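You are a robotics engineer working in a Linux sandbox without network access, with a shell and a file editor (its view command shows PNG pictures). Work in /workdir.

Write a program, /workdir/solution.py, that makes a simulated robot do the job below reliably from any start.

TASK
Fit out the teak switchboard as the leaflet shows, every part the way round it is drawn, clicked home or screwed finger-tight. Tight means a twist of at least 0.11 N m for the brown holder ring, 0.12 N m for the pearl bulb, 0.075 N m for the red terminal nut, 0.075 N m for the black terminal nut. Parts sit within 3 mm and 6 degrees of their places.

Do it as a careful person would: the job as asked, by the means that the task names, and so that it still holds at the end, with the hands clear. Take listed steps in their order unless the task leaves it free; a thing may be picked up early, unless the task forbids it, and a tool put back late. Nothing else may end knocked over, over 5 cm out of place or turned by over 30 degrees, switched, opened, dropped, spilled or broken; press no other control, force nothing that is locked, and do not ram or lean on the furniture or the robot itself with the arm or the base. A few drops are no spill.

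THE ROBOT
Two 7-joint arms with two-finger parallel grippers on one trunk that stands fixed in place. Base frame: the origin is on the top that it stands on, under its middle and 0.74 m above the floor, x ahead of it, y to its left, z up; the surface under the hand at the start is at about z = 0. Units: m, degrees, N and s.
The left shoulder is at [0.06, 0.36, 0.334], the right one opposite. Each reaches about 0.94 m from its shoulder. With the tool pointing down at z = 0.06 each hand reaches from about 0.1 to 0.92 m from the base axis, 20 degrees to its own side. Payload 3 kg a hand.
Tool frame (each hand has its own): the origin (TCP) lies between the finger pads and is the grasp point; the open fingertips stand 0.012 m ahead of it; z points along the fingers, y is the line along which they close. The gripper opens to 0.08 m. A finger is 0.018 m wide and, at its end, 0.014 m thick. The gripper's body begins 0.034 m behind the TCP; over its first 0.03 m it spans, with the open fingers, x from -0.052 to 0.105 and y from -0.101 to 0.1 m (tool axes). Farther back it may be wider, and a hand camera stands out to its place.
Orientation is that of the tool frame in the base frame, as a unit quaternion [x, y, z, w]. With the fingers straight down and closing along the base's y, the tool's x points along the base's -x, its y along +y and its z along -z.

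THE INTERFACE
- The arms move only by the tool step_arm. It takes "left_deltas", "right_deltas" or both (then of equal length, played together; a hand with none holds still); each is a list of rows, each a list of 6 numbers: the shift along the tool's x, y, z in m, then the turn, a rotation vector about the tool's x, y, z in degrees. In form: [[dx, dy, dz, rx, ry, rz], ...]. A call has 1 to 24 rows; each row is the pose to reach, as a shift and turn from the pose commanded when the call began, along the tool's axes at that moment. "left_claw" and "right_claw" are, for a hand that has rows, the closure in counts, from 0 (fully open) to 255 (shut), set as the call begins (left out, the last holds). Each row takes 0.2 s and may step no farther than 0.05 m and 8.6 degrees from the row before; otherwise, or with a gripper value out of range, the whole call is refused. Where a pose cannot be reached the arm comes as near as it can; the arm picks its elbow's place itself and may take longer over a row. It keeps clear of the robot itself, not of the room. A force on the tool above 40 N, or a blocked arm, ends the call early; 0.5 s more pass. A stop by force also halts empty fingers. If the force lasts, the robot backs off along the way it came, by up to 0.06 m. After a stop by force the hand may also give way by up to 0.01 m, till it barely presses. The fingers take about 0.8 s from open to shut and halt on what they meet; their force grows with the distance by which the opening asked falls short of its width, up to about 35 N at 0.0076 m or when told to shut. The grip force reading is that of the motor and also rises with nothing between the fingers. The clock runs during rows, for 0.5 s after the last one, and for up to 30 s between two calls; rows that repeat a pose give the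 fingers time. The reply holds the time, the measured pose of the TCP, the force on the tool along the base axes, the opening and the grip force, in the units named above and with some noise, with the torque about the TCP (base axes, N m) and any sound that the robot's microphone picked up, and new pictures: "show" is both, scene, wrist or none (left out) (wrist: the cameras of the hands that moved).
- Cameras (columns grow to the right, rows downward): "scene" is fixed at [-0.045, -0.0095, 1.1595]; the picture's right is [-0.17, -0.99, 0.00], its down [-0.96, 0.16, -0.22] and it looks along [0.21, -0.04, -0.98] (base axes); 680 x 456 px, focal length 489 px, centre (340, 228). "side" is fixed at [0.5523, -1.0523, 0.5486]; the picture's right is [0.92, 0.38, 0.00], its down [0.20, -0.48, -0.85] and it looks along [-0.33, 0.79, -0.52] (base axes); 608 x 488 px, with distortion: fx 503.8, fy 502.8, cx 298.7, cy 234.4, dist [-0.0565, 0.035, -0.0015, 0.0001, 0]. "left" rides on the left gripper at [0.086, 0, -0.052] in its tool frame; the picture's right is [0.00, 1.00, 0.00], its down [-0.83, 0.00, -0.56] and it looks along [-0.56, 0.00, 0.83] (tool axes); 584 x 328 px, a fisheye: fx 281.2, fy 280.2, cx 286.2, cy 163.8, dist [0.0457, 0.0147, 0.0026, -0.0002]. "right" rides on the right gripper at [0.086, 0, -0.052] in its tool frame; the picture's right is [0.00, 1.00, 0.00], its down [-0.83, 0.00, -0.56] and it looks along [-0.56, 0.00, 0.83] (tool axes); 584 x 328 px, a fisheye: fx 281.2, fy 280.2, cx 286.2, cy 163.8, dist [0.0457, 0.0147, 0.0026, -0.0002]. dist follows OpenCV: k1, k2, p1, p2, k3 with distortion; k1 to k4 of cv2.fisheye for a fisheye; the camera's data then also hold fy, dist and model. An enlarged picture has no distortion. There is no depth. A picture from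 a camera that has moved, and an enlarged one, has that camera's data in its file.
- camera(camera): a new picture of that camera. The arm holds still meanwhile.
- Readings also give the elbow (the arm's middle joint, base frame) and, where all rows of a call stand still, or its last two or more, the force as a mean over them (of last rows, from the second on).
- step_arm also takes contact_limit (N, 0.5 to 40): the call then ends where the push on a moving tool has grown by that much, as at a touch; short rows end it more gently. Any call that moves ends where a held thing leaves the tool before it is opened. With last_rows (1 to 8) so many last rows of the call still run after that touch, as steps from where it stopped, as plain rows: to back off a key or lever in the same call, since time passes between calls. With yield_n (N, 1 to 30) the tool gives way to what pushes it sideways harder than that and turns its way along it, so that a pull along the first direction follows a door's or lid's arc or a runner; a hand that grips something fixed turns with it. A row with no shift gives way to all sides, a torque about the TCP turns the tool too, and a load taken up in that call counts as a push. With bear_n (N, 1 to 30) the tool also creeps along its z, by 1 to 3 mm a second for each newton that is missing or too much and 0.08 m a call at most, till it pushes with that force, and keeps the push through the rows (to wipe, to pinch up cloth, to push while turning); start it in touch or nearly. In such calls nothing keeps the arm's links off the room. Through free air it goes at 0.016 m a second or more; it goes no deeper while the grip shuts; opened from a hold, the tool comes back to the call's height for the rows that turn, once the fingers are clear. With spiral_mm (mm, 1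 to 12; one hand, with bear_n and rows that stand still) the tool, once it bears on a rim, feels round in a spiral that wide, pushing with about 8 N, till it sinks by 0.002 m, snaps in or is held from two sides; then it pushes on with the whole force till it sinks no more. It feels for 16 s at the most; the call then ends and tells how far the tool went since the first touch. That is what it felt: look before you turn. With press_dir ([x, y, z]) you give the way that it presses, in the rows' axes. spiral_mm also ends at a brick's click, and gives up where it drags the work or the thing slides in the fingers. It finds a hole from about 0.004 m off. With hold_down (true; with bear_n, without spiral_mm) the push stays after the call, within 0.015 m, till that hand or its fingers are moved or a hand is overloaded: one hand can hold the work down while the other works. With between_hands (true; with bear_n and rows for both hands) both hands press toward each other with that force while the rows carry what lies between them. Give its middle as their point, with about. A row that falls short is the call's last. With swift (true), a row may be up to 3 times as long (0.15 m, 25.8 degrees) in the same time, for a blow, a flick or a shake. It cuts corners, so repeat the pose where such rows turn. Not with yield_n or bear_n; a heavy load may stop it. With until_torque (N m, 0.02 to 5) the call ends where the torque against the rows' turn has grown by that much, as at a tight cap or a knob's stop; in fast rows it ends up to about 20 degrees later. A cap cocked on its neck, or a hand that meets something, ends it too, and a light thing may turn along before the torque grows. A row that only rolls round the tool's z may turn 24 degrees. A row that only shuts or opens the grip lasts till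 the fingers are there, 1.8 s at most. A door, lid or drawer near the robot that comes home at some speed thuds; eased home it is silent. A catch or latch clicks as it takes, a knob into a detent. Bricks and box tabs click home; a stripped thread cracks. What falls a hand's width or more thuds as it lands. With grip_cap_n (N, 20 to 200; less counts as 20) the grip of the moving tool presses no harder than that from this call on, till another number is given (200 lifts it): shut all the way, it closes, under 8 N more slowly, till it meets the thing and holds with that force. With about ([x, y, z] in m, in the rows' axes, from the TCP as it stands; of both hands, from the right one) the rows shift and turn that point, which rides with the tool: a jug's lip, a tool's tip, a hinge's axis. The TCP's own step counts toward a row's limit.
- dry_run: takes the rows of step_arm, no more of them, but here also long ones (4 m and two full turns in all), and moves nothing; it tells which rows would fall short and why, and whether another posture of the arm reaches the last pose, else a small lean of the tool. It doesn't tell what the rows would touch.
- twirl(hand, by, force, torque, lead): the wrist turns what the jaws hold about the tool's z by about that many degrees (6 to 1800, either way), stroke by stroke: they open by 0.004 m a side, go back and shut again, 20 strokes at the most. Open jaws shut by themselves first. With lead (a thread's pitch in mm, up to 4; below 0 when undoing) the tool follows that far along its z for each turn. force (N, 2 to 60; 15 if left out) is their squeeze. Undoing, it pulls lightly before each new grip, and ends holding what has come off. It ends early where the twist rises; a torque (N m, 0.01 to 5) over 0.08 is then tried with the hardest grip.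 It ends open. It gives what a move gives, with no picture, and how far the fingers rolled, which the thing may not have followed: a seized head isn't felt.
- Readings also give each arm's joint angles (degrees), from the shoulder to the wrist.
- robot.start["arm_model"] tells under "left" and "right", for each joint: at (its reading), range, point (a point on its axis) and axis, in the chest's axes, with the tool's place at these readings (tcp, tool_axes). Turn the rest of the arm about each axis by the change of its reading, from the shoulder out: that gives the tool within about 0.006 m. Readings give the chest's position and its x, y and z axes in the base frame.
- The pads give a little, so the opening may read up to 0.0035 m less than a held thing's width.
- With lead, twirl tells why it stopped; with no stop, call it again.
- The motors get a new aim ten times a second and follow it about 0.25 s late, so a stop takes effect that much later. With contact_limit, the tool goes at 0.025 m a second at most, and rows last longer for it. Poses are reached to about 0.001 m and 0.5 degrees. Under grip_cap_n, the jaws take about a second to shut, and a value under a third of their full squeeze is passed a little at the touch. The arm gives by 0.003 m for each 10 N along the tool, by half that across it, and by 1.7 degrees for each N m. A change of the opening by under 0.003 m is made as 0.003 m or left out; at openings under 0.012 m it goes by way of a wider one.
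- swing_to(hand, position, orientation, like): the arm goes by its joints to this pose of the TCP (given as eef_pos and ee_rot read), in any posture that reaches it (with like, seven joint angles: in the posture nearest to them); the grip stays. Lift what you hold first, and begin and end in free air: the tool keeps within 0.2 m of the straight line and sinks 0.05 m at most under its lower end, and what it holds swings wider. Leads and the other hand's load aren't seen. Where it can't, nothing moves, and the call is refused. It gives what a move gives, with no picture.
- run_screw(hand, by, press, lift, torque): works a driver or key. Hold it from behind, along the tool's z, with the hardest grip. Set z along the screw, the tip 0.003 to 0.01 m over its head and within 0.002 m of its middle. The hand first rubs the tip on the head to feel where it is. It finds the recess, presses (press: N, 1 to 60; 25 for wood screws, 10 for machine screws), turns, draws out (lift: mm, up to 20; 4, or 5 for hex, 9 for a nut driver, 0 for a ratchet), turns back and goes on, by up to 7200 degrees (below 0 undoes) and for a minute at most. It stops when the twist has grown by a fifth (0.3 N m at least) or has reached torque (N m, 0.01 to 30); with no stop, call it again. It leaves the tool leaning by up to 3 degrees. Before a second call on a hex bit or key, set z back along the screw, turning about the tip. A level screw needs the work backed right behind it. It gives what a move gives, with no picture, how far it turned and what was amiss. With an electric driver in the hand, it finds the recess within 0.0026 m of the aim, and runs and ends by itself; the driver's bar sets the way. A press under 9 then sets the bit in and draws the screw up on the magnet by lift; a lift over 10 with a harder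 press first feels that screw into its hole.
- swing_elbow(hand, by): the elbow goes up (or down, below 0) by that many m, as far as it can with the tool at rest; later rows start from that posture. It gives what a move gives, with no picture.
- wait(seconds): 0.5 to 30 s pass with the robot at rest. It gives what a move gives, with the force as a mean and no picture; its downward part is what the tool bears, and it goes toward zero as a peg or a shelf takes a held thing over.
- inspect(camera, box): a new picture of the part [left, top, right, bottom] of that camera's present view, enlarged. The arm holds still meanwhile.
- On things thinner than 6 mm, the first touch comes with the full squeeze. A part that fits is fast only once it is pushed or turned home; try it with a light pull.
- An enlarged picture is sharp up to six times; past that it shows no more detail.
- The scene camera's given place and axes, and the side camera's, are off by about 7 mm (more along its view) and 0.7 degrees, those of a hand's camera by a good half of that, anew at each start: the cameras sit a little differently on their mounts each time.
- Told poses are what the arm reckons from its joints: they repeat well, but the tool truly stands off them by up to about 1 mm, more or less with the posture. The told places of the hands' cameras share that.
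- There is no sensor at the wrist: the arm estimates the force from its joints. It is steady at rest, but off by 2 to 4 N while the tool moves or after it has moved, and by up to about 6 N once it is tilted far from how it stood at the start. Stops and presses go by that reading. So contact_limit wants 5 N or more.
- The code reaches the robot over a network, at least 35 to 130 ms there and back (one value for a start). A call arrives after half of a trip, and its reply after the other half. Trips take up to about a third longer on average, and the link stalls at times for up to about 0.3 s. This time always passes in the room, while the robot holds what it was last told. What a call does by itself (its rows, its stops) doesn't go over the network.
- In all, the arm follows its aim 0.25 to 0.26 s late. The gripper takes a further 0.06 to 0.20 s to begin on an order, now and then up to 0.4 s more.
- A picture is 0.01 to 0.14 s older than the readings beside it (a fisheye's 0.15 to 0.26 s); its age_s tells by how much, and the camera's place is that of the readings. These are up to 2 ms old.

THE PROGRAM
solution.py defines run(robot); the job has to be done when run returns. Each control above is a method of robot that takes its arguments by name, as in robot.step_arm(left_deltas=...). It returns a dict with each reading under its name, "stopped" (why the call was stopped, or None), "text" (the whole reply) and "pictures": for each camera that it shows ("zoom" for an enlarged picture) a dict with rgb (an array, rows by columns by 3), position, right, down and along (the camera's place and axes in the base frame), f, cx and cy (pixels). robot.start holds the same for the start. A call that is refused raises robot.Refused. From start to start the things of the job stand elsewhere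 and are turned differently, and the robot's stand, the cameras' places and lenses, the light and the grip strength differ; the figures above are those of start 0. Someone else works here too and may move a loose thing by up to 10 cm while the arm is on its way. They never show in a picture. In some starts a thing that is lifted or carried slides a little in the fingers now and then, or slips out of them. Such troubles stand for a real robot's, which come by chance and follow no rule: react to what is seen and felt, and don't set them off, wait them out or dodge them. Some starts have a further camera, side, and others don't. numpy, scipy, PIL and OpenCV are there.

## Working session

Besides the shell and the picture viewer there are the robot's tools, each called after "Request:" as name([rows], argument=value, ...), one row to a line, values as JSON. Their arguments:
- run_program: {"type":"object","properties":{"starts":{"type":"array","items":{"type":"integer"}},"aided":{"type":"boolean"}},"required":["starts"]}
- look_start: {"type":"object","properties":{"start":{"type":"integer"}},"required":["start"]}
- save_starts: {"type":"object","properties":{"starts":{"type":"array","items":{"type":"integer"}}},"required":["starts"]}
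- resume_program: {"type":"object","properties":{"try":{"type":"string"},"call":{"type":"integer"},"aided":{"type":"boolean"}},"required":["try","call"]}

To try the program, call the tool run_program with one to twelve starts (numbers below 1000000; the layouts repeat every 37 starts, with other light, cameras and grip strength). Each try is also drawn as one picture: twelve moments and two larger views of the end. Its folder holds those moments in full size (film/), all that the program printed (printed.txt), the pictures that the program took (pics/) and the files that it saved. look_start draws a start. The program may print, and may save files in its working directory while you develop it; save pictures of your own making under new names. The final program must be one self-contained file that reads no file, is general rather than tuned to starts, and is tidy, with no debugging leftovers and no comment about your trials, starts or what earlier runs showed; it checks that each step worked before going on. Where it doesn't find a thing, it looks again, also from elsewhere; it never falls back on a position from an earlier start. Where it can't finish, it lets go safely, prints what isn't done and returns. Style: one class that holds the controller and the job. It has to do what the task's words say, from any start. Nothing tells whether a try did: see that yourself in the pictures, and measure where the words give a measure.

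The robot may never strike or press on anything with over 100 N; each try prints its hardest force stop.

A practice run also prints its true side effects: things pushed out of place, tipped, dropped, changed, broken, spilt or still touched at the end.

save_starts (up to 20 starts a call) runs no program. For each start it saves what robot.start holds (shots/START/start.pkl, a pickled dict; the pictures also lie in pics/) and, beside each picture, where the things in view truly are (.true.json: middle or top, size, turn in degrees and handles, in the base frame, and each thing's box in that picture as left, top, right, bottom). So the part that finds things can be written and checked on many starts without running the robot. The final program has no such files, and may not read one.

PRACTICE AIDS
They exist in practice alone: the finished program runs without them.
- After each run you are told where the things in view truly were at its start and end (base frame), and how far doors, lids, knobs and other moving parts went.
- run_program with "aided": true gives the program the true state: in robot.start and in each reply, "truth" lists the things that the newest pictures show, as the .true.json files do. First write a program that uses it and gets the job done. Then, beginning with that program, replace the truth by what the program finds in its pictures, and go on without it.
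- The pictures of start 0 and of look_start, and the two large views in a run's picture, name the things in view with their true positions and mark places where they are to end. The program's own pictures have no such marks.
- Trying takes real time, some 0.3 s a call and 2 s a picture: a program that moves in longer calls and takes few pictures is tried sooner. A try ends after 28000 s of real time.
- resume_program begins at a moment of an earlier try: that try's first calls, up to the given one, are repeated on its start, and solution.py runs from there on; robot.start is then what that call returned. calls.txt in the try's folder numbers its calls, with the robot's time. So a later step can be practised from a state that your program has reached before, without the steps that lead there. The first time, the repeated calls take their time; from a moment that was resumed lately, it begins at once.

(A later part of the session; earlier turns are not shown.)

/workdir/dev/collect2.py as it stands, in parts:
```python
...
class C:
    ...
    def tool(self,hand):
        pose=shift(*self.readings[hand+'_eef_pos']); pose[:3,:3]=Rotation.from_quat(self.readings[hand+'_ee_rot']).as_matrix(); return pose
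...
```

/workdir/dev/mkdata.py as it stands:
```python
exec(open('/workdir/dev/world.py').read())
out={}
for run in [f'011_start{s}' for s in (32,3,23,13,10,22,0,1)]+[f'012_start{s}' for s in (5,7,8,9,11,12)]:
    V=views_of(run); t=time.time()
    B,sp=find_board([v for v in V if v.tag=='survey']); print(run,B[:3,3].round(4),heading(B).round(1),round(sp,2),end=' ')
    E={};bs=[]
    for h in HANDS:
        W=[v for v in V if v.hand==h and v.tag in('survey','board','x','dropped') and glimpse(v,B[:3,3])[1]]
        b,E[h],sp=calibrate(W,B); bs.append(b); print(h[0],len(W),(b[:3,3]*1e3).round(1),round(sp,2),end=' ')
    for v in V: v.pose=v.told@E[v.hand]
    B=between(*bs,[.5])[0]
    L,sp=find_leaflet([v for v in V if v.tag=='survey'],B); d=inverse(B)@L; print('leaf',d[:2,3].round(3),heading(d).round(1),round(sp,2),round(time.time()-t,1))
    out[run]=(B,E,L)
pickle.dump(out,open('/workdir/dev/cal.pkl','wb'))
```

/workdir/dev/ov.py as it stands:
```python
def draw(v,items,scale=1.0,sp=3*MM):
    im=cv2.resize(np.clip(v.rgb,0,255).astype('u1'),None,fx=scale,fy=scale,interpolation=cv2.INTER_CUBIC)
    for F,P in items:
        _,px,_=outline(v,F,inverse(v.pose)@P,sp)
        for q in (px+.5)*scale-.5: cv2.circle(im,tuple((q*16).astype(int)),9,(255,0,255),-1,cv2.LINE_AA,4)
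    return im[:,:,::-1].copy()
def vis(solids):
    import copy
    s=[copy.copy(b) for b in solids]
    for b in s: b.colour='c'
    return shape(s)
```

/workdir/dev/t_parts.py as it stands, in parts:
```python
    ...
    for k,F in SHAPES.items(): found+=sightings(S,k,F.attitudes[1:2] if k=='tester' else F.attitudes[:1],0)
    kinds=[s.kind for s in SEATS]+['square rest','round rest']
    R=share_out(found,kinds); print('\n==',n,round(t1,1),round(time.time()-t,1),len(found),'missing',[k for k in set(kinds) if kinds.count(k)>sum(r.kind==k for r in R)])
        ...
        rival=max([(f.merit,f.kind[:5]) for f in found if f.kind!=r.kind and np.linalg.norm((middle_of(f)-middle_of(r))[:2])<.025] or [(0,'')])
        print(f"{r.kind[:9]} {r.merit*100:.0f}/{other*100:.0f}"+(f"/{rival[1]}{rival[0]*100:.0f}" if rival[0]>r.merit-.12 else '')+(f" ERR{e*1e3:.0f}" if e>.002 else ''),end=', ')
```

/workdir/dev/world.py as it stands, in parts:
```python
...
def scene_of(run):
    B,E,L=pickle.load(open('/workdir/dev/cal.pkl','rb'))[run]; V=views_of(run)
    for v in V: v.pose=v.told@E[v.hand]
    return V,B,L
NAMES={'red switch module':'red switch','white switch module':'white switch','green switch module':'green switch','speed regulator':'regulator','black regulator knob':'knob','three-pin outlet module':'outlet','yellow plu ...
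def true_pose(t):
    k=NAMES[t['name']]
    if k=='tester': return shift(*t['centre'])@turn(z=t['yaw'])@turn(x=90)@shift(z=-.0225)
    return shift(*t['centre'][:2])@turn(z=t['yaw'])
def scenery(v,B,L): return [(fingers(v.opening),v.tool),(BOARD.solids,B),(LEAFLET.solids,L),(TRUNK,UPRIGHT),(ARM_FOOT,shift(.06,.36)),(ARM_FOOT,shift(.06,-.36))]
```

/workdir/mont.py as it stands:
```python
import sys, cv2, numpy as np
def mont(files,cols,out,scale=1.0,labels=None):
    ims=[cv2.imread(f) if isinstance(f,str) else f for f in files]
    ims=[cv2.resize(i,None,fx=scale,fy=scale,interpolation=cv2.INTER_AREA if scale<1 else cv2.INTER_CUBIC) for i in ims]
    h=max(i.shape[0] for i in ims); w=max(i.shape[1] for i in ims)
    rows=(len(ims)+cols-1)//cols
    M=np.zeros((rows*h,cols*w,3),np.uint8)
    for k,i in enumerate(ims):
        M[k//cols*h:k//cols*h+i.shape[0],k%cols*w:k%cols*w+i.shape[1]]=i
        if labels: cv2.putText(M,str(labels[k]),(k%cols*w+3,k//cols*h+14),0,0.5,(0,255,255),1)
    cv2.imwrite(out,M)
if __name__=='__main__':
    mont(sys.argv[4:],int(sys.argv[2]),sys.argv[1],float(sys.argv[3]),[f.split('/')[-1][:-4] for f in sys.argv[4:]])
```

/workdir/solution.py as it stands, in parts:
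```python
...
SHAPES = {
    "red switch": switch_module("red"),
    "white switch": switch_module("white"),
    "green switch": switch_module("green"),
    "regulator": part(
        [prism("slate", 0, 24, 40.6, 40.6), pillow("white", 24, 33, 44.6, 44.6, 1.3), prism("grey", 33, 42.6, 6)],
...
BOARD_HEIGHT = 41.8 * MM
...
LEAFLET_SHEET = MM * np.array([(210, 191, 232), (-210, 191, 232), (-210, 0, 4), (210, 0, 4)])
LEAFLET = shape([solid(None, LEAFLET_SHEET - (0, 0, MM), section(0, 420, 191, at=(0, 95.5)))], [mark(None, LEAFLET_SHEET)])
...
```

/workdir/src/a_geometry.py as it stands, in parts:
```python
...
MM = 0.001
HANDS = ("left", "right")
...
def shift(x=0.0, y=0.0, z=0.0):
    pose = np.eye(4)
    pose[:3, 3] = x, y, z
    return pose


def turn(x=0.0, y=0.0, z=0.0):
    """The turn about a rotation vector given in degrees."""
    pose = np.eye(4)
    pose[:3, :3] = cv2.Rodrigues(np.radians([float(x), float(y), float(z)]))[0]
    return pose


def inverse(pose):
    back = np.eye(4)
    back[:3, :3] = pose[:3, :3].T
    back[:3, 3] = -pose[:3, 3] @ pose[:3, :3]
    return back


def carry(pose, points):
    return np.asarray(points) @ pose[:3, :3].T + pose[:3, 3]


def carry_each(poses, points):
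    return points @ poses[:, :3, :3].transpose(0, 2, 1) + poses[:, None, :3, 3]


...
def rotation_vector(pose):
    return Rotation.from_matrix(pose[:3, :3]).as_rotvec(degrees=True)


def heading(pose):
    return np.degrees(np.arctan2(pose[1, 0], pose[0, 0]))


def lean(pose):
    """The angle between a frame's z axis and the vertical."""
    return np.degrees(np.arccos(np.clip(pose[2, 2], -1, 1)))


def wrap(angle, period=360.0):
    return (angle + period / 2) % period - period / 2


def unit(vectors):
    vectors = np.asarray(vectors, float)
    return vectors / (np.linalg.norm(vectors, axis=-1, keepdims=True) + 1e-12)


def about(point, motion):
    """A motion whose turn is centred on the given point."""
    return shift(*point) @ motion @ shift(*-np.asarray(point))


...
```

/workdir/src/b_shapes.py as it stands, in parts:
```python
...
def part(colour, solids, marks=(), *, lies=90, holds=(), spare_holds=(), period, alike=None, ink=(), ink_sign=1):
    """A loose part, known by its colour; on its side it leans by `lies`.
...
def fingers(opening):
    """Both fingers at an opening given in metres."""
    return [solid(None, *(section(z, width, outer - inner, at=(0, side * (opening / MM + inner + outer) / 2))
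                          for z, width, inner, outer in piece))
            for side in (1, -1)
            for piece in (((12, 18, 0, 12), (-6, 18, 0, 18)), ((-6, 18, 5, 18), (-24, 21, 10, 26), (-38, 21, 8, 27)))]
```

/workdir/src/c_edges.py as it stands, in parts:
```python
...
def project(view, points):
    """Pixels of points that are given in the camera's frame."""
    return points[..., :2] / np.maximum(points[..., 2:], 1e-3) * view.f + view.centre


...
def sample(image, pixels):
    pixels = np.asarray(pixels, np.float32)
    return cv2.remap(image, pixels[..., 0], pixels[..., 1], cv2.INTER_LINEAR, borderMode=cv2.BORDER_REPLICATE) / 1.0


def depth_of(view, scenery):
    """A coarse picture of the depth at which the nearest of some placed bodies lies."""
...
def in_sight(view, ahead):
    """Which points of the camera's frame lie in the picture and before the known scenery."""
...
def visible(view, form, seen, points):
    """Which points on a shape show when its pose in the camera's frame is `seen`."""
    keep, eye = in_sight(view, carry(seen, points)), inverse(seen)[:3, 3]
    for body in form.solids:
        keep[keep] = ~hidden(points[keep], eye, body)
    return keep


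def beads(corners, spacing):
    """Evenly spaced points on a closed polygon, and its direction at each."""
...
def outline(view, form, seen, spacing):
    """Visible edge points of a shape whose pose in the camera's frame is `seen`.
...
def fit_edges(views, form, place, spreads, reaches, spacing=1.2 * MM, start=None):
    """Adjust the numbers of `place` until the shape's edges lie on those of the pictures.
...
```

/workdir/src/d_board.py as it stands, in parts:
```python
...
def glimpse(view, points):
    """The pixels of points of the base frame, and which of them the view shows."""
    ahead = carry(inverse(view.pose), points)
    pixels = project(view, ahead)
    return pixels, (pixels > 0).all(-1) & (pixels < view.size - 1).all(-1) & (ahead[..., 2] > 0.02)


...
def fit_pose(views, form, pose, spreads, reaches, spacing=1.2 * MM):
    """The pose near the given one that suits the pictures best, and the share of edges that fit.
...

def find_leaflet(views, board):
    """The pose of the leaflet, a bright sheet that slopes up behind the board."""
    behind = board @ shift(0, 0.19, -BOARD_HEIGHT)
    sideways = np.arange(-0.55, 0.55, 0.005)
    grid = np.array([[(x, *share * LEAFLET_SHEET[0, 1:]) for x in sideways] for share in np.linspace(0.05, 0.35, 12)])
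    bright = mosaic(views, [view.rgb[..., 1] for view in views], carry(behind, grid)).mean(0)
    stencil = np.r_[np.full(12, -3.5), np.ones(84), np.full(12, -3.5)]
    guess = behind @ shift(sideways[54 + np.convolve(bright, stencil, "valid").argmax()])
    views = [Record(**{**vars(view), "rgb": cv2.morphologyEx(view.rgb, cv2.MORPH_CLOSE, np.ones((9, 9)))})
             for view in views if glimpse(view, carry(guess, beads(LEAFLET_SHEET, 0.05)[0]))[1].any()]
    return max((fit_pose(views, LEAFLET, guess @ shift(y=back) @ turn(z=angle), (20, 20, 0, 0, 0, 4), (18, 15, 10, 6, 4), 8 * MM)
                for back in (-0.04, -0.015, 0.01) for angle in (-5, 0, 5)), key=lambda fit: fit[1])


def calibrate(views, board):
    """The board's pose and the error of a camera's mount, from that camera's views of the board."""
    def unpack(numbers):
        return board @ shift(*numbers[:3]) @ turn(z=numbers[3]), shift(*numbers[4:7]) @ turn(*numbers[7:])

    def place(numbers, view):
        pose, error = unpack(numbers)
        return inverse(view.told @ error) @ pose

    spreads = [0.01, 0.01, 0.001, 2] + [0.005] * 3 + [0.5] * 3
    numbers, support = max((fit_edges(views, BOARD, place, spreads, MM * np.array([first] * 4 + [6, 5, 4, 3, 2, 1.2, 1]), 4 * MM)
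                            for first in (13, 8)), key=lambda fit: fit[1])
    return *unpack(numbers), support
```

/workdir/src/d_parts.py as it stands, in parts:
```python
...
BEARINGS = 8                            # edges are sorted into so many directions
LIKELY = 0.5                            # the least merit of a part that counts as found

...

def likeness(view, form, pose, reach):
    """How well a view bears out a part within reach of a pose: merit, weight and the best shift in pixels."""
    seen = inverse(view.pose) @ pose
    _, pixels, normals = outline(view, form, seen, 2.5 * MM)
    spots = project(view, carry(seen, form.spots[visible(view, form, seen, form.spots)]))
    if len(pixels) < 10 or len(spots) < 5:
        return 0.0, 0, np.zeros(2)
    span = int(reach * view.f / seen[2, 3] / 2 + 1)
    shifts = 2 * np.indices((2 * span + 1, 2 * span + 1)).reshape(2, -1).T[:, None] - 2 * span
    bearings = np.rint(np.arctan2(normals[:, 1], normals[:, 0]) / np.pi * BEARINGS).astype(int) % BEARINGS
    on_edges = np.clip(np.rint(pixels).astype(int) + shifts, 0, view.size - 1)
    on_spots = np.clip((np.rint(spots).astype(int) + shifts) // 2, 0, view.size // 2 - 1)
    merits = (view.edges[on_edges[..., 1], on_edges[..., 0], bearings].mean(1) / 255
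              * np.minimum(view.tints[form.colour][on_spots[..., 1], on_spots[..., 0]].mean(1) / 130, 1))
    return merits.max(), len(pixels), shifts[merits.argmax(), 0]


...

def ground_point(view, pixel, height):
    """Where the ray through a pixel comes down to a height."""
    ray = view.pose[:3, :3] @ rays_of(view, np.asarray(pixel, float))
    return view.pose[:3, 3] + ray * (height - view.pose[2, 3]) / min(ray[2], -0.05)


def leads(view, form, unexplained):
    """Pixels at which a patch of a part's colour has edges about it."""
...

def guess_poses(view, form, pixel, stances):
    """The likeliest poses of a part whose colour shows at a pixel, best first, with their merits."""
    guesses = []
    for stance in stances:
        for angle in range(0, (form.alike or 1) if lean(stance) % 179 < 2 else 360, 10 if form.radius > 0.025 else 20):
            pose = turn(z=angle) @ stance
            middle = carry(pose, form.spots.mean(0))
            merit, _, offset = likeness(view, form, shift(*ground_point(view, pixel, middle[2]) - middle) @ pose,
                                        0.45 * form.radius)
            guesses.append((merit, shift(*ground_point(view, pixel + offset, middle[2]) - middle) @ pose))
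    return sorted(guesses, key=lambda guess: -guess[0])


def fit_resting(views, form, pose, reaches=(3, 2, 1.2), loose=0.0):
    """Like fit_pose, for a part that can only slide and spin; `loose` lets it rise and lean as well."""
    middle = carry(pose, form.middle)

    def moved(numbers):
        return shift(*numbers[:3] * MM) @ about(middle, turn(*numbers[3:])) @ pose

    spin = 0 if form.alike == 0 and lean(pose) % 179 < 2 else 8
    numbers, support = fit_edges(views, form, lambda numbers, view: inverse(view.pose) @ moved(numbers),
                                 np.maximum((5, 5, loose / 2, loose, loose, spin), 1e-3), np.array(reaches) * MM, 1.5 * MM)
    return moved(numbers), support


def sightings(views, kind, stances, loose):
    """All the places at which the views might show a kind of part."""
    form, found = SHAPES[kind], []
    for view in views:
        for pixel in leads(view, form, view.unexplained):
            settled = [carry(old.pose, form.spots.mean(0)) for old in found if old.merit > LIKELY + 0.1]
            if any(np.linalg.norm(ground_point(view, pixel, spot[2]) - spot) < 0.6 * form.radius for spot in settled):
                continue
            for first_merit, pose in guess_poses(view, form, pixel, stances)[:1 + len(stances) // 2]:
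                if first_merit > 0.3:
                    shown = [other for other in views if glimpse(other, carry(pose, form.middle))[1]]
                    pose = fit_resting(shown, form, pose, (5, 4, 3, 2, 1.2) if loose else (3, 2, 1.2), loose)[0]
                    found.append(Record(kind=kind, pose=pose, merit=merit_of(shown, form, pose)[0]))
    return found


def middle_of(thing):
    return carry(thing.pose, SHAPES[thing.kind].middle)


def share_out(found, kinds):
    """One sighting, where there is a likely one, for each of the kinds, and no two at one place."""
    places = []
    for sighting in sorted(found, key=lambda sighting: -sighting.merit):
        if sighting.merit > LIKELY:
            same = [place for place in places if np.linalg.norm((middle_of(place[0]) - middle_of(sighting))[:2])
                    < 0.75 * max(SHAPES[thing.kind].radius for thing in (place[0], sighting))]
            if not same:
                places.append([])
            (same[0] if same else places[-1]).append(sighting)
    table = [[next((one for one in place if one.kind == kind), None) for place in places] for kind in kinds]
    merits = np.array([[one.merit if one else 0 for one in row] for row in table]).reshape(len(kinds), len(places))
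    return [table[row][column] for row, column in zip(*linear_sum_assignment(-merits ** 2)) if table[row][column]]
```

View /workdir/v/a.png

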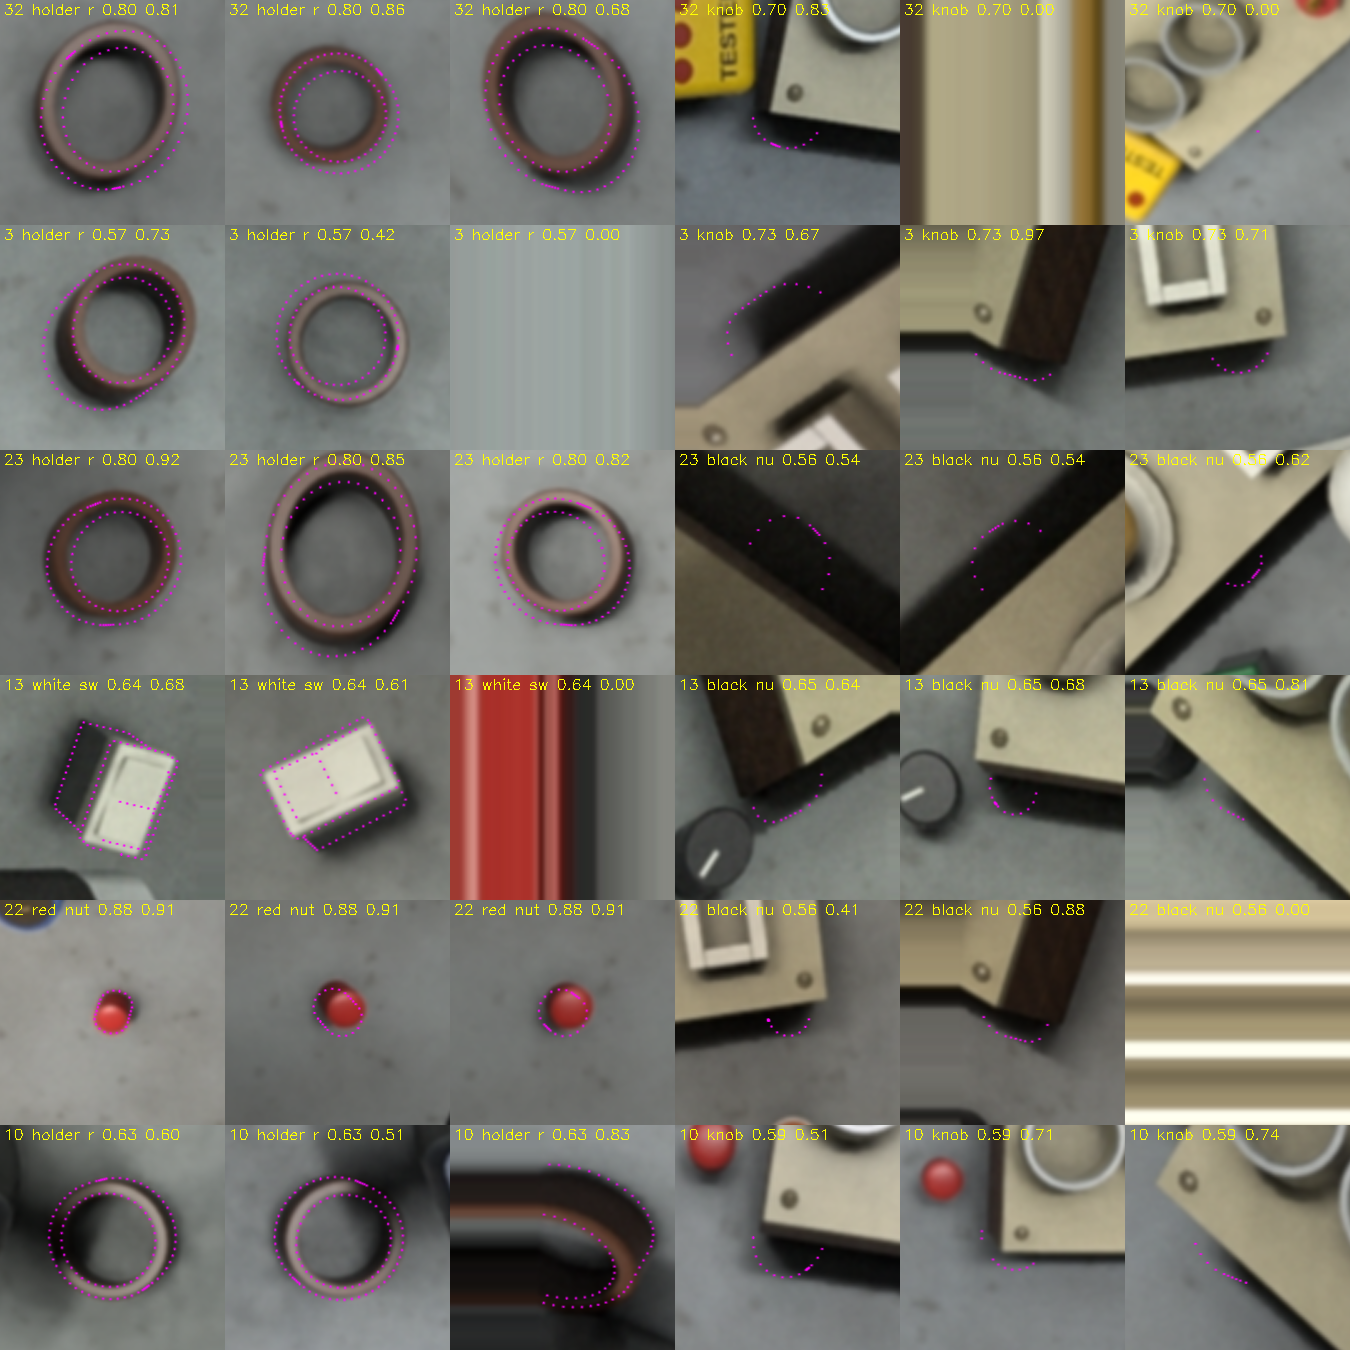

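```bash
cd /workdir && python - <<'E'
s=open('src/d_parts.py').read()
i=s.index('def likeness'); j=s.index('def ground_point')
s=s[:i]+'''def likeness(view, form, pose, shifts):
    """How well a view bears out a part at each shift from a pose, and what share of the part it shows."""
    seen = inverse(view.pose) @ pose
    share = in_sight(view, carry(seen, form.spots)).mean()
    spots = project(view, carry(seen, form.spots[visible(view, form, seen, form.spots)])) if share > 0.2 else []
    if len(spots) < 5:
        return np.zeros(len(shifts)), 0.0
    _, pixels, normals = outline(view, form, seen, 2.5 * MM)
    bearings = np.rint(np.arctan2(normals[:, 1], normals[:, 0]) / np.pi * BEARINGS).astype(int) % BEARINGS
    middle = carry(pose, form.middle)
    moves = glimpse(view, middle + shifts[:, None])[0] - glimpse(view, middle)[0]

    def index(places, scale):
        return np.rint(places / scale).astype(int) @ (1, view.size[0] // scale)

    edges = view.edges.take(BEARINGS * (index(pixels, 1) + index(moves, 1)) + bearings, mode="clip")
    tints = view.tints[form.colour].take(index(spots - 0.5, 2) + index(moves, 2), mode="clip")
    return edges.sum(1) / (255 * len(pixels) + 1) * np.minimum(tints.mean(1) / 120, 1), share


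def best_nearby(views, form, pose, reach, step=1 * MM):
    """The merit of a part within reach of a pose by all the views together, and the pose that has it."""
    count = int(reach / step + 0.5)
    shifts = step * np.mgrid[-count:count + 1, -count:count + 1, 0:1].reshape(3, -1).T
    total, weight = np.zeros(len(shifts)), 0.0
    for view in views:
        merits, share = likeness(view, form, pose, shifts)
        total, weight = total + share ** 2 * merits, weight + share ** 2
    return total.max() / max(weight, 0.5), shift(*shifts[total.argmax()]) @ pose


'''+s[j:]
i=s.index('def guess_poses'); j=s.index('def fit_resting')
s=s[:i]+'''def spins(form, pose):
    """The turn about the vertical after which a part shows the same outline again (0: any turn)."""
    return form.alike if abs(pose[2, 2]) > 0.999 else 360


def guess_poses(view, form, pixel, stances):
    """The likeliest poses of a part whose colour shows at a pixel, best first, with their merits."""
    guesses = []
    for stance in stances:
        for angle in range(0, spins(form, stance) or 1, 10 if form.radius > 0.025 else 20):
            pose = turn(z=angle) @ stance
            middle = carry(pose, form.spots.mean(0))
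            pose = shift(*ground_point(view, pixel, middle[2]) - middle) @ pose
            guesses.append(best_nearby([view], form, pose, 0.55 * form.radius, 1.6 * MM))
    return sorted(guesses, key=lambda guess: -guess[0])


'''+s[j:]
s=s.replace("    spin = 0 if form.alike == 0 and lean(pose) % 179 < 2 else 8\n","    spin = 8 if spins(form, pose) else 0\n")
i=s.index('def sightings'); j=s.index('def middle_of')
s=s[:i]+'''def sighting(views, kind, pose, loose=0.0):
    """What the views make of a guess at a part."""
    form = SHAPES[kind]
    views = [view for view in views if glimpse(view, carry(pose, form.middle))[1]]
    merit, pose = best_nearby(views, form, pose, 6 * MM)
    if merit > 0.25:
        fitted = fit_resting(views, form, pose, (6, 5, 4, 3, 2, 1.2) if loose else (2.5, 1.5), loose)[0]
        merit, pose = max((merit, pose), best_nearby(views, form, fitted, 1 * MM, 0.5 * MM), key=lambda fit: fit[0])
    return Record(kind=kind, pose=pose, merit=merit)


def sightings(views, kind, stances, loose):
    """All the places at which the views might show a kind of part."""
    form, found, tried = SHAPES[kind], [], []
    for view in views:
        for pixel in leads(view, form, view.unexplained):
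            if sum(np.linalg.norm(ground_point(view, pixel, spot[2]) - spot) < 0.7 * form.radius for spot in tried) < 2:
                guesses = guess_poses(view, form, pixel, stances)[:1 + len(stances) // 2]
                tried += [carry(guesses[0][1], form.spots.mean(0))] * (2 if guesses[0][0] > LIKELY + 0.1 else 1)
                found += [sighting(views, kind, pose, loose) for merit, pose in guesses if merit > 0.3]
    return found


'''+s[j:]
s=s.replace('''    for sighting in sorted(found, key=lambda sighting: -sighting.merit):
        if sighting.merit > LIKELY:
            same = [place for place in places if np.linalg.norm((middle_of(place[0]) - middle_of(sighting))[:2])
                    < 0.75 * max(SHAPES[thing.kind].radius for thing in (place[0], sighting))]
            if not same:
                places.append([])
            (same[0] if same else places[-1]).append(sighting)''','''    for one in sorted(found, key=lambda one: -one.merit):
        if one.merit > LIKELY:
            same = [place for place in places if np.linalg.norm((middle_of(place[0]) - middle_of(one))[:2])
                    < 0.75 * max(SHAPES[thing.kind].radius for thing in (place[0], one))]
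            if not same:
                places.append([])
            (same[0] if same else places[-1]).append(one)''')
s=s.replace("LIKELY = 0.5 ","LIKELY = 0.45")
open('src/d_parts.py','w').write(s)
s=open('src/d_board.py').read()
i=s.index("    return max((fit_pose(views, LEAFLET"); j=s.index('def calibrate')
s=s[:i]+'''    for changes in ([shift(y=back) @ turn(z=angle) for back in (-0.035, 0) for angle in (-5, 0, 5)],
                    [shift(aside) for aside in (-0.02, 0, 0.02)]):
        guess, support = max((fit_pose(views, LEAFLET, guess @ change, (20, 20, 0, 0, 0, 4), (18, 15, 10, 6, 4), 8 * MM)
                              for change in changes), key=lambda fit: fit[1])
    return guess, support


'''+s[j:]
open('src/d_board.py','w').write(s)
s=open('dev/t_parts.py').read()
s=s.replace("    kinds=[s.kind","    found=[f for f in found if (abs(carry(inverse(B),middle_of(f))[:2])>(.166,.086)).any()]\n    kinds=[s.kind")
s=s.replace('''print(f"{r.kind[:9]} {r.merit*100:.0f}/{other*100:.0f}"+''','''print(f"{r.kind[:3]}{r.kind.split()[-1][0]} {r.merit*100:.0f}"+(f"/{other*100:.0f}" if other>.33 else '')+''')
open('dev/t_parts.py','w').write(s)
E
python dev/mkdata.py | sed 's/\[.*leaf//' | tr '\n' ';'; python dev/t_parts.py 32 3 23 13 10 22 0 1
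```

```text
011_start32  [-0.032  0.183] 1.7 0.95 3.7;011_start3  [0.007 0.163] 0.7 0.41 3.5;011_start23  [-0.001  0.193] -0.1 0.79 3.6;011_start13  [0.11  0.186] -1.0 0.9 3.7;011_start10  [-0.     0.193] -0.0 0.87 3.6;011_start22  [-0.015  0.195] -0.1 0.9 2.9;011_start0  [-0.064  0.171] -3.8 0.92 4.0;011_start1  [0.001 0.194] -0.0 0.77 3.6;012_start5  [0.012 0.195] -0.3 0.87 5.2;012_start7  [-0.017  0.186] -1.6 0.93 3.5;012_start8  [0.001 0.193] 0.6 0.68 3.6;012_start9  [0.035 0.183] -2.4 0.74 3.6;012_start11  [0.005 0.188] -0.7 0.55 3.5;012_start12  [0.07  0.173] 2.6 0.91 3.0;
== 32 1.8 20.0 256 missing []
reds 86, whis 64, gres 70, regr 81/outle75, outo 76/regul71, fusc 73, fusc 63, oral 81, blul 84, redn 93, blan 94/52, grec 74/41, bluc 81, test 55 ERR12, knok 95/54, holr 93, bulb 66, squr 81, rour 68, 
== 3 1.8 22.2 278 missing ['tester']
reds 82 ERR2, whis 63/39/outle63, gres 73, regr 81/38/outle73, outo 73/34/regul68, fusc 72/38, fusc 64/38 ERR2, oral 87 ERR2, blul 82, redn 95, blan 90/45, grec 71/37, bluc 87, knok 91/41, holr 76, bulb 76, squr 82, rour 65/black61, 
== 23 1.8 19.4 281 missing []
reds 85, whis 59, gres 63, regr 78/outle71, outo 77/regul74 ERR2, fusc 70/white59 ERR3, fusc 65/white55 ERR3, oral 80, blul 73, redn 91, blan 78/47, grec 66/41/knob55 ERR3, bluc 65/grey 58, test 75, knok 90/44 ERR2, holr 90, bulb 77, squr 82, rour 64, 
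== 13 1.8 18.3 236 missing []
reds 79, whis 65/fuse 56, gres 72, regr 84/outle77, outo 79/regul74, fusc 74, fusc 72, oral 87, blul 80, redn 95 ERR2, blan 93/40, grec 71/39, bluc 90, test 78 ERR2, knok 83/38 ERR2, holr 94, bulb 79/36, squr 81, rour 66, 
== 10 1.8 19.6 247 missing []
reds 78, whis 65, gres 76, regr 82/outle76, outo 80/regul78, fusc 73, fusc 75, oral 77, blul 83, redn 91, blan 92/36, grec 74, bluc 79, test 82, knok 90/39, holr 68, bulb 67/black62, squr 83, rour 67, 
== 22 1.8 19.3 255 missing []
reds 78, whis 67, gres 73, regr 75/outle70, outo 70/regul67, fusc 77, fusc 73 ERR2, oral 87, blul 75, redn 92 ERR2, blan 82/47 ERR3, grec 69/36, bluc 86, test 76, knok 86/45 ERR2, holr 95, bulb 80, squr 78, rour 64/black62, 
== 0 1.8 19.2 232 missing []
reds 83, whis 60/fuse 51 ERR2, gres 75, regr 85/outle76, outo 85, fusc 77, fusc 76, oral 82, blul 77, redn 92, blan 91/48, grec 75/42, bluc 83, test 76, knok 83/51 ERR2, holr 92, bulb 71/33, squr 81, rour 67, 
== 1 1.8 19.3 248 missing []
reds 82, whis 65, gres 74, regr 83/outle75, outo 86/regul75, fusc 76, fusc 62, oral 56/knob52 ERR2, blul 77 ERR2, redn 97, blan 88/47, grec 66/37, bluc 88, test 71 ERR2, knok 88/49, holr 96, bulb 82, squr 76, rour 66/knob65, 
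```

```bash
cd /workdir && python - <<'E'
s=open('src/d_board.py').read()
i=s.index("def find_leaflet"); j=s.index('def calibrate')
s=s[:i]+'''def find_leaflet(views, board):
    """The pose of the leaflet, a bright sheet that slopes up behind the board."""
    guesses = np.array([board @ shift(x, y, -BOARD_HEIGHT) @ turn(z=angle) for angle in range(-14, 15, 2)
                        for x in np.arange(-0.2, 0.2, 0.01) for y in np.arange(0.1, 0.25, 0.01)])
    rim, along = beads(LEAFLET_SHEET, 0.03)
    inward = np.cross(along, unit(np.cross(along[-1], along[0]))) * -8 * MM
    views = [Record(**{**vars(view), "rgb": cv2.morphologyEx(view.rgb, cv2.MORPH_CLOSE, np.ones((9, 9)))})
             for view in views if glimpse(view, guesses[:, :3, 3])[1].any()]
    contrast = np.zeros(len(guesses))
    for view in views:
        (inner, shown), (outer, _) = (glimpse(view, carry_each(guesses, rim + side * inward)) for side in (1, -1))
        bright = view.rgb[..., 1]
        contrast += (shown * np.clip(np.log((sample(bright, inner) + 10) / (sample(bright, outer) + 10)), -0.3, 0.3)).sum(1)
    return fit_pose(views, LEAFLET, guesses[contrast.argmax()], (10, 10, 0, 0, 0, 2), (10, 8, 6, 4, 3), 8 * MM)


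'''+s[j:]
open('src/d_board.py','w').write(s)
s=open('src/d_parts.py').read()
s+='''

def read_ink(views, form, pose):
    """The pose of a part spun till its ink lies where the views show it, and how clearly that spin wins."""
    angles = np.arange(0, form.period, form.alike or 1)
    spots = carry_each(np.array([pose @ turn(z=angle) for angle in angles]), form.ink)
    scores = np.zeros(len(angles))
    for view in views:
        seen = inverse(view.pose) @ pose
        if unit(inverse(seen)[:3, 3] - form.ink[0])[2] > 0.25 and glimpse(view, spots)[1].all():
            shades = sample(view.rgb[..., 1], glimpse(view, spots)[0]).mean(1)
            scores += form.ink_sign * np.log((shades + 10) / (np.median(shades) + 10)) / len(views)
    best = angles[scores.argmax()]
    offsets = wrap(angles - best, form.period)
    weights = np.maximum(scores - 0.5 * scores.max(), 0) * (np.abs(offsets) < 45) + 1e-9 * (offsets == 0)
    return pose @ turn(z=best + np.average(offsets, weights=weights)), scores.max() - scores[np.abs(offsets) > 45].max()
'''
open('src/d_parts.py','w').write(s)
E
python dev/mkdata.py | sed 's/\[.*leaf//' | tr '\n' ';'
cat > dev/t_close.py <<'E'
exec(open('/workdir/dev/world.py').read())
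rng=np.random.default_rng(0); rows=[]; ims=[]
for n in (32,3,23,13,10,22,0,1):
    V,B,L=scene_of(f'011_start{n}')
    for i,v in enumerate(V):
        if not v.tag.startswith('low'): continue
        k=v.tag[4:]; F=SHAPES[k]; t=[t for t in v.truth if NAMES[t['name']]==k and np.linalg.norm((t['centre']-v.tool[:3,3])[:2])<.01]
        W=[V[i-2],v]
        for w in W: w.depth=depth_of(w,scenery(w,B,L))
        if not t: rows.append(f'{k} {n} GONE {fit_resting([v],F,shift(*v.tool[:2,3]),(4,3,2,1.2,.8))[1]:.2f}'); continue
        T=true_pose(t[0]); P,sp=fit_resting(W,F,shift(*rng.uniform(-.002,.002,2))@about(T[:3,3],turn(z=rng.uniform(-3,3)))@T,(3,2,1.5))
        P,sp=fit_resting([v],F,P,(1.5,1.2,1)); s=''
        if len(F.ink):
            for ws in(W[:1],[V[i-1]],[v]):
                Q,c=read_ink(ws,F,fit_resting(ws,F,P,(1.5,1))[0]@turn(z=90)); s+=f' ink {wrap(heading(Q)-heading(T),F.period):.1f} {c:.2f}'
        if len(F.ink) or sp<.5: ims.append(draw(v,[(F,P)],.4,.002))
        rows.append(f'{k} {n} {sp:.2f} {((carry(P,F.middle)-t[0]["centre"])[:2]*1e3).round(1)} {wrap(heading(P)-heading(T))*(F.alike>0):.1f}'+s)
print(); print('\n'.join(sorted(rows))); mont(ims,7,'v/a.png')
E
python dev/t_close.py
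```

```text
011_start32  [-0.032  0.183] 1.7 0.85 4.5;011_start3  [0.01  0.145] 6.7 0.82 4.3;011_start23  [-0.001  0.193] -0.1 0.75 4.1;011_start13  [0.11  0.186] -1.0 0.9 4.1;011_start10  [-0.     0.193] -0.0 0.86 4.3;011_start22  [-0.015  0.195] -0.1 0.87 3.4;011_start0  [-0.064  0.171] -3.8 0.88 4.5;011_start1  [0.001 0.194] -0.0 0.76 4.1;012_start5  [0.012 0.195] -0.3 0.86 5.8;012_start7  [-0.017  0.186] -1.7 0.92 4.2;012_start8  [0.001 0.193] 0.6 0.57 4.2;012_start9  [0.035 0.183] -2.4 0.7 4.0;012_start11  [0.005 0.188] -0.7 0.54 4.3;012_start12  [0.07  0.173] 2.6 0.82 3.9;
black nut 13 0.90 [-1.4 -0.3] 0.0
black nut 3 1.00 [ 0.2 -1.4] 0.0
blue pilot light 0 0.97 [1.1 0.8] -0.0
blue pilot light 13 GONE 0.06
bulb 23 0.92 [1.2 0.7] 0.0
bulb 32 0.91 [0.1 0.1] 0.0
fuse carrier 1 0.86 [ 0.1 -0.2] -0.6
fuse carrier 10 0.83 [-0.9  0.7] 0.5
green switch 0 0.95 [-0.9 -0. ] -0.2
green switch 10 0.96 [1.  0.4] 0.1
grey capacitor 10 0.98 [1.1 1.1] 0.0 ink 4.3 0.13 ink 1.0 0.32 ink 0.5 0.47
grey capacitor 3 0.95 [1.  0.3] 0.0 ink -0.6 0.29 ink 0.2 0.54 ink -0.2 0.51
grey capacitor 32 1.00 [-1.7  0.1] -0.0 ink 1.5 0.30 ink -0.5 0.38 ink 3.2 0.20
holder ring 1 0.79 [-0.4 -0.5] -0.0
holder ring 13 0.99 [-0.8  0. ] -0.0
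holder ring 32 0.92 [0.4 0.3] -0.0
knob 0 0.84 [2.4 1.7] 0.0 ink 0.2 1.08 ink 0.6 1.18 ink 5.8 0.35
knob 1 0.94 [-0.3 -1. ] -0.0 ink -0.6 0.88 ink -1.5 1.03 ink -1.9 1.09
knob 10 0.98 [ 0.1 -0.2] -0.0 ink -1.2 1.14 ink -0.7 1.27 ink -5.0 1.27
knob 3 1.00 [ 0.  -1.3] -0.0 ink 1.0 0.66 ink 2.2 0.78 ink 3.8 0.92
orange pilot light 10 0.96 [0.4 0.7] -0.0
orange pilot light 13 0.98 [-0.2 -0.1] -0.0
orange pilot light 3 0.99 [ 1.8 -0.3] -0.0
orange pilot light 32 0.93 [-1.9  0.8] 0.0
outlet 0 0.86 [0.6 1.9] 0.4 ink 0.3 0.88 ink 0.4 0.90 ink 0.4 0.61
outlet 22 0.93 [-0.3  0.8] -0.4 ink -0.2 1.19 ink -0.3 1.17 ink -0.4 1.06
outlet 23 0.58 [-0.9  0.8] 0.3 ink 0.2 1.01 ink 0.2 1.08 ink 0.3 0.97
outlet 32 0.89 [-0.7  1.1] -0.2 ink -0.3 0.91 ink -0.2 1.15 ink -0.2 0.77
red nut 13 0.98 [ 0.1 -0.6] -0.0
red switch 0 0.91 [-0.2  1.3] -0.6
red switch 1 0.55 [-0.7  0.2] -0.3
regulator 13 0.93 [-0.9  0.1] -0.3 ink -0.2 0.19 ink -0.2 0.26 ink -0.3 0.20
regulator 22 0.92 [-0.6 -1. ] -0.4 ink -0.6 0.20 ink -0.3 0.23 ink -0.4 0.13
regulator 23 0.85 [-1.   0.4] -0.2 ink -0.2 0.18 ink -0.1 0.25 ink -0.2 0.26
tester 23 0.90 [-1.  1.] -0.2
tester 3 0.31 [ 0.8 -1.3] -0.7
white switch 1 0.86 [ 1.  -0.7] -0.5
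white switch 10 0.84 [0.8 0.2] -0.4
white switch 23 0.91 [0.6 0. ] 0.2
white switch 3 0.81 [0.7 0.3] -0.5
white switch 32 0.93 [-1.7  0.1] 0.3
```

View /workdir/v/a.png

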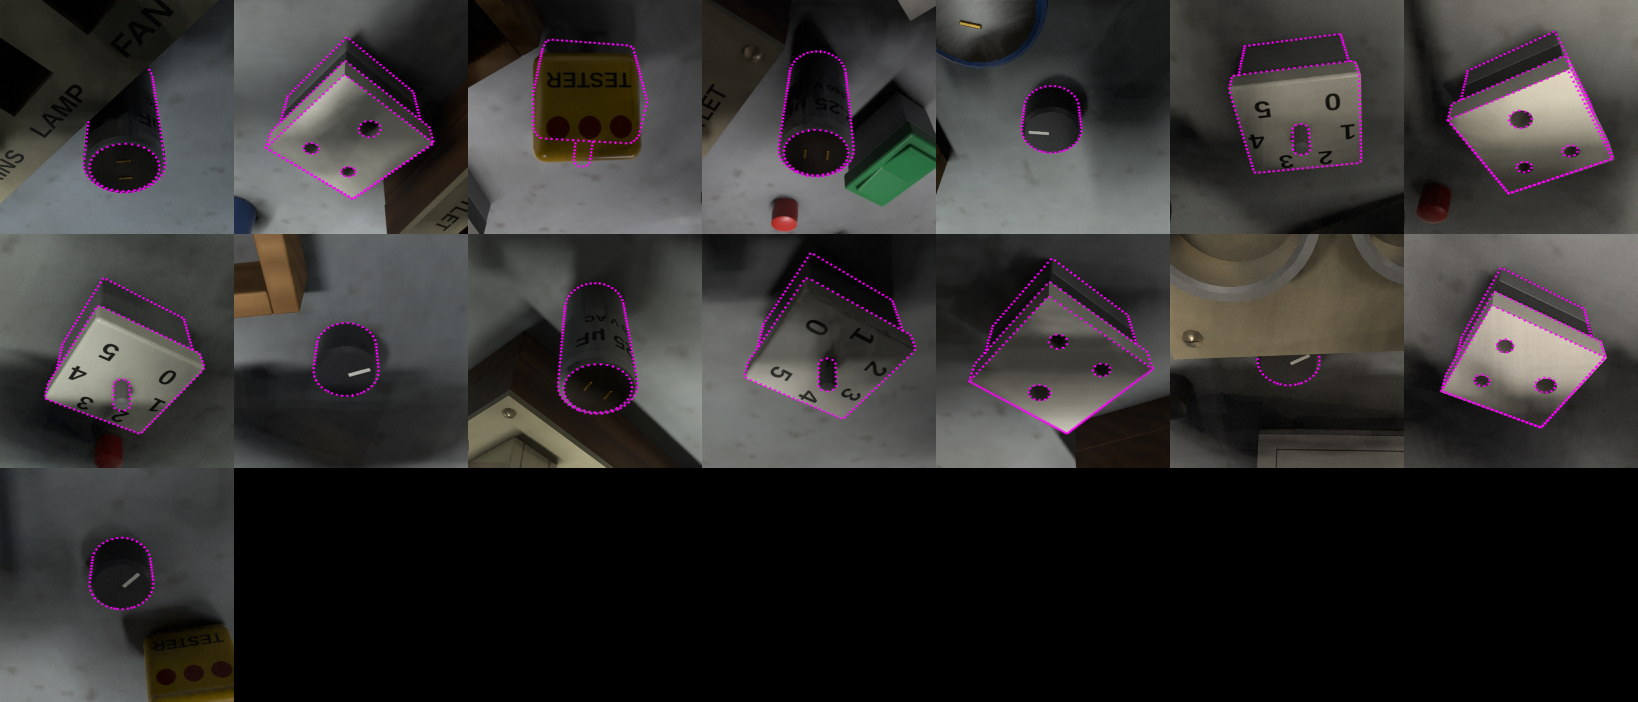

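```bash
cd /workdir && cat > /tmp/t.py <<'E'
exec(open('/workdir/dev/world.py').read())
R={h:[] for h in HANDS}
for n in (32,3,23,13,10,22,0,1):
    V,B,L=scene_of(f'011_start{n}')
    for i,v in enumerate(V):
        if not v.tag.startswith('low') or 'tester' in v.tag: continue
        k=v.tag[4:]; F=SHAPES[k]; t=[t for t in v.truth if NAMES[t['name']]==k and np.linalg.norm((t['centre']-v.tool[:3,3])[:2])<.01]
        if not t: continue
        row=[]
        for w in(V[i-1],v):
            w.depth=depth_of(w,scenery(w,B,L)); P,sp=fit_resting([w],F,true_pose(t[0]),(3,2,1.5,1,1)); row+=list(((P[:3,3]-t[0]['centre'])@v.tool[:3,:3])[:2]*1e3)
        R[v.hand].append(row)
for h in R: print(h,np.mean(R[h],0).round(2),np.std(R[h],0).round(2))
E
python /tmp/t.py; sed -i 's/spreads = \[0.01, 0.01, 0.001, 2\]/spreads = [0.01, 0.01, 0.00001, 2]/' src/d_board.py; python dev/mkdata.py | head -8 | cut -c1-125; python /tmp/t.py
cat > dev/t_held.py <<'E'
exec(open('/workdir/dev/world.py').read())
ims=[]
for n in (5,7,8,9,11,12):
    V,B,L=scene_of(f'012_start{n}')
    for v in V:
        if not v.tag.startswith('held') or v.opening<.003: continue
        k=v.tag[5:]; F=SHAPES[k]; t=min([t for t in v.truth if NAMES[t['name']]==k],key=lambda t:np.linalg.norm(t['centre']-v.tool[:3,3]))
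        v.depth=depth_of(v,[(fingers(v.opening),v.tool)]); T=shift(*t['centre'])@turn(z=t['yaw'])@shift(*-F.middle); H=inverse(v.tool)@T
        out=''
        for H0 in(H,shift(.002,0,.003)@turn(y=5)@H):
            mv=lambda x:shift(*x[:3]*MM)@turn(*x[3:])@H0
            x,sp=fit_edges([v],F,lambda x,v:inverse(v.pose)@v.tool@mv(x),(2,.5,2,.01,3,.01),np.array((5,4,3,2,1.2,1))*MM)
            d=mv(x)@inverse(H); out+=f'{(d[:3,3]*1e3).round(1)} {rotation_vector(d)[1]:.1f} {sp:.2f} | '
        print(n,v.hand[0],k[:12],t['tilt'],out); ims.append(draw(v,[(F,v.tool@mv(x))],.35,.002))
mont(ims,8,'v/a.png')
E
python dev/t_held.py
```

```text
left [ 0.05  0.15 -0.04  0.13] [0.65 0.76 0.84 0.73]
right [-0.11  0.28 -0.31  0.57] [0.77 0.82 0.78 0.8 ]
011_start32 [ 0.3793 -0.0786  0.0418] -90.3 0.72 l 6 [379.4 -79.6  41.8] 0.81 r 7 [379.7 -80.2  41.8] 0.85 leaf [-0.032  0.18
011_start3 [0.3823 0.1669 0.0418] -90.1 0.62 l 8 [380.8 168.9  41.8] 0.9 r 5 [380.6 169.8  41.8] 0.77 leaf [0.01  0.145] 6.7 
011_start23 [ 0.2744 -0.0793  0.0418] -89.5 0.72 l 6 [280.8 -79.8  41.8] 0.9 r 6 [279.2 -80.1  41.8] 0.87 leaf [-0.001  0.193
011_start13 [ 0.3322 -0.1754  0.0418] -89.6 0.65 l 5 [ 329.5 -180.2   41.8] 0.9 r 8 [ 329.3 -181.2   41.8] 0.9 leaf [0.11  0.
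011_start10 [ 0.3325 -0.1295  0.0418] -90.0 0.69 l 5 [ 330.6 -130.    41.8] 0.9 r 8 [ 329.5 -130.3   41.8] 0.87 leaf [-0.    
011_start22 [0.3764 0.1693 0.0418] -90.9 0.51 l 4 [381.3 169.7  41.8] 0.85 r 5 [379.6 169.7  41.8] 0.77 leaf [-0.015  0.195] 
011_start0 [ 0.3793 -0.1271  0.0418] -89.7 0.73 l 5 [ 381.3 -129.6   41.8] 0.92 r 8 [ 380.3 -128.6   41.8] 0.89 leaf [-0.064 
011_start1 [0.3756 0.0181 0.0418] -90.1 0.61 l 6 [380.   19.7  41.8] 0.82 r 6 [380.5  19.3  41.8] 0.82 leaf [0.    0.194] -0.
left [0.09 0.17 0.04 0.15] [0.64 0.74 0.83 0.71]
right [0.15 0.32 0.22 0.62] [0.7  0.82 0.67 0.79]
5 l white switch 0 [ 0.  -0.9  0.1] -0.6 0.87 | [-0.1 -0.9  0.1] -0.3 0.86 | 
5 l fuse carrier 0 [-1.2 -0.6  0.4] 0.0 0.55 | [ 2.2 -0.4  4.1] 4.4 0.36 | 
5 l green switch 0 [-0.7 -1.   0.2] 0.2 0.92 | [-0.9 -1.   0.2] 0.5 0.93 | 
5 r orange pilot 1 [-0.4  0.7 -0.1] -0.6 0.76 | [1.5 0.2 2.3] 5.1 0.34 | 
5 r regulator 0 [-0.4 -0.5  0.7] 0.1 0.97 | [-0.4 -0.5  0.7] 0.2 0.98 | 
5 r grey capacit 0 [0.9 0.5 0.4] -0.4 0.89 | [0.8 0.5 0.5] 0.1 0.86 | 
7 l regulator 0 [-0.5 -1.   0.4] -0.2 0.94 | [-0.5 -1.   0.4] -0.1 0.94 | 
7 l blue pilot l 0 [-1.3 -0.5  0.7] -1.2 0.92 | [ 1.6 -0.2  2.5] 5.1 0.44 | 
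7 l red switch 0 [-1.1 -0.8  0.9] 0.0 0.91 | [-1.2 -0.8  1. ] 0.3 0.91 | 
7 r red nut 0 [ 0.2 -0.2 -0.3] -0.2 1.00 | [ 1.9 -0.   2.8] 4.9 0.29 | 
7 r grey capacit 0 [ 0.5 -0.1  0.5] -1.0 0.91 | [ 0.3 -0.1  0.6] -0.7 0.90 | 
8 l red switch 0 [-0.9  0.3  0.5] 0.8 0.90 | [-1.   0.3  0.6] 1.1 0.90 | 
8 l orange pilot 0 [0.1 0.  0.6] -1.2 0.86 | [ 0.1 -0.1  0.2] 3.9 0.70 | 
8 r red nut 0 [-0.2 -0.1 -0.3] -0.1 0.56 | [1.9 0.  2.9] 5.0 0.22 | 
8 r knob 0 [ 0.  -0.1  0.2] 0.1 0.42 | [2.2 0.  3.2] 5.1 0.27 | 
9 l fuse carrier 1 [-0.3 -0.7 -0.2] 0.7 0.84 | [ 1.9 -0.4  2.6] 4.9 0.34 | 
9 l fuse carrier 0 [-0.2 -0.2 -0.2] -0.4 0.82 | [-0.7 -0.2  0.6] 2.1 0.77 | 
9 l bulb 0 [-0.6 -0.3  0.8] 0.3 0.77 | [-0.9 -0.4  0.9] 0.8 0.76 | 
11 l holder ring 1 [-0.8  0.1 -1.1] -0.1 0.38 | [1.2 0.  2. ] 4.5 0.33 | 
11 r knob 1 [ 1.1  0.4 -0.1] 0.0 0.89 | [0.8 0.1 0.6] 5.2 0.45 | 
11 r grey capacit 1 [ 0.6  0.5 -0. ] -0.5 0.91 | [0.5 0.5 0.1] -0.2 0.90 | 
11 r fuse carrier 0 [-0.7  0.4  0.2] 0.9 0.73 | [2.8 0.3 2.8] 5.5 0.52 | 
12 l blue pilot l 1 [0.5 0.2 0.9] -0.2 0.45 | [0.4 0.2 1.5] 4.8 0.38 | 
12 r fuse carrier 0 [ 0.5 -1.   1.1] -0.3 0.70 | [ 0.5 -1.1  0.6] 1.6 0.87 | 
```

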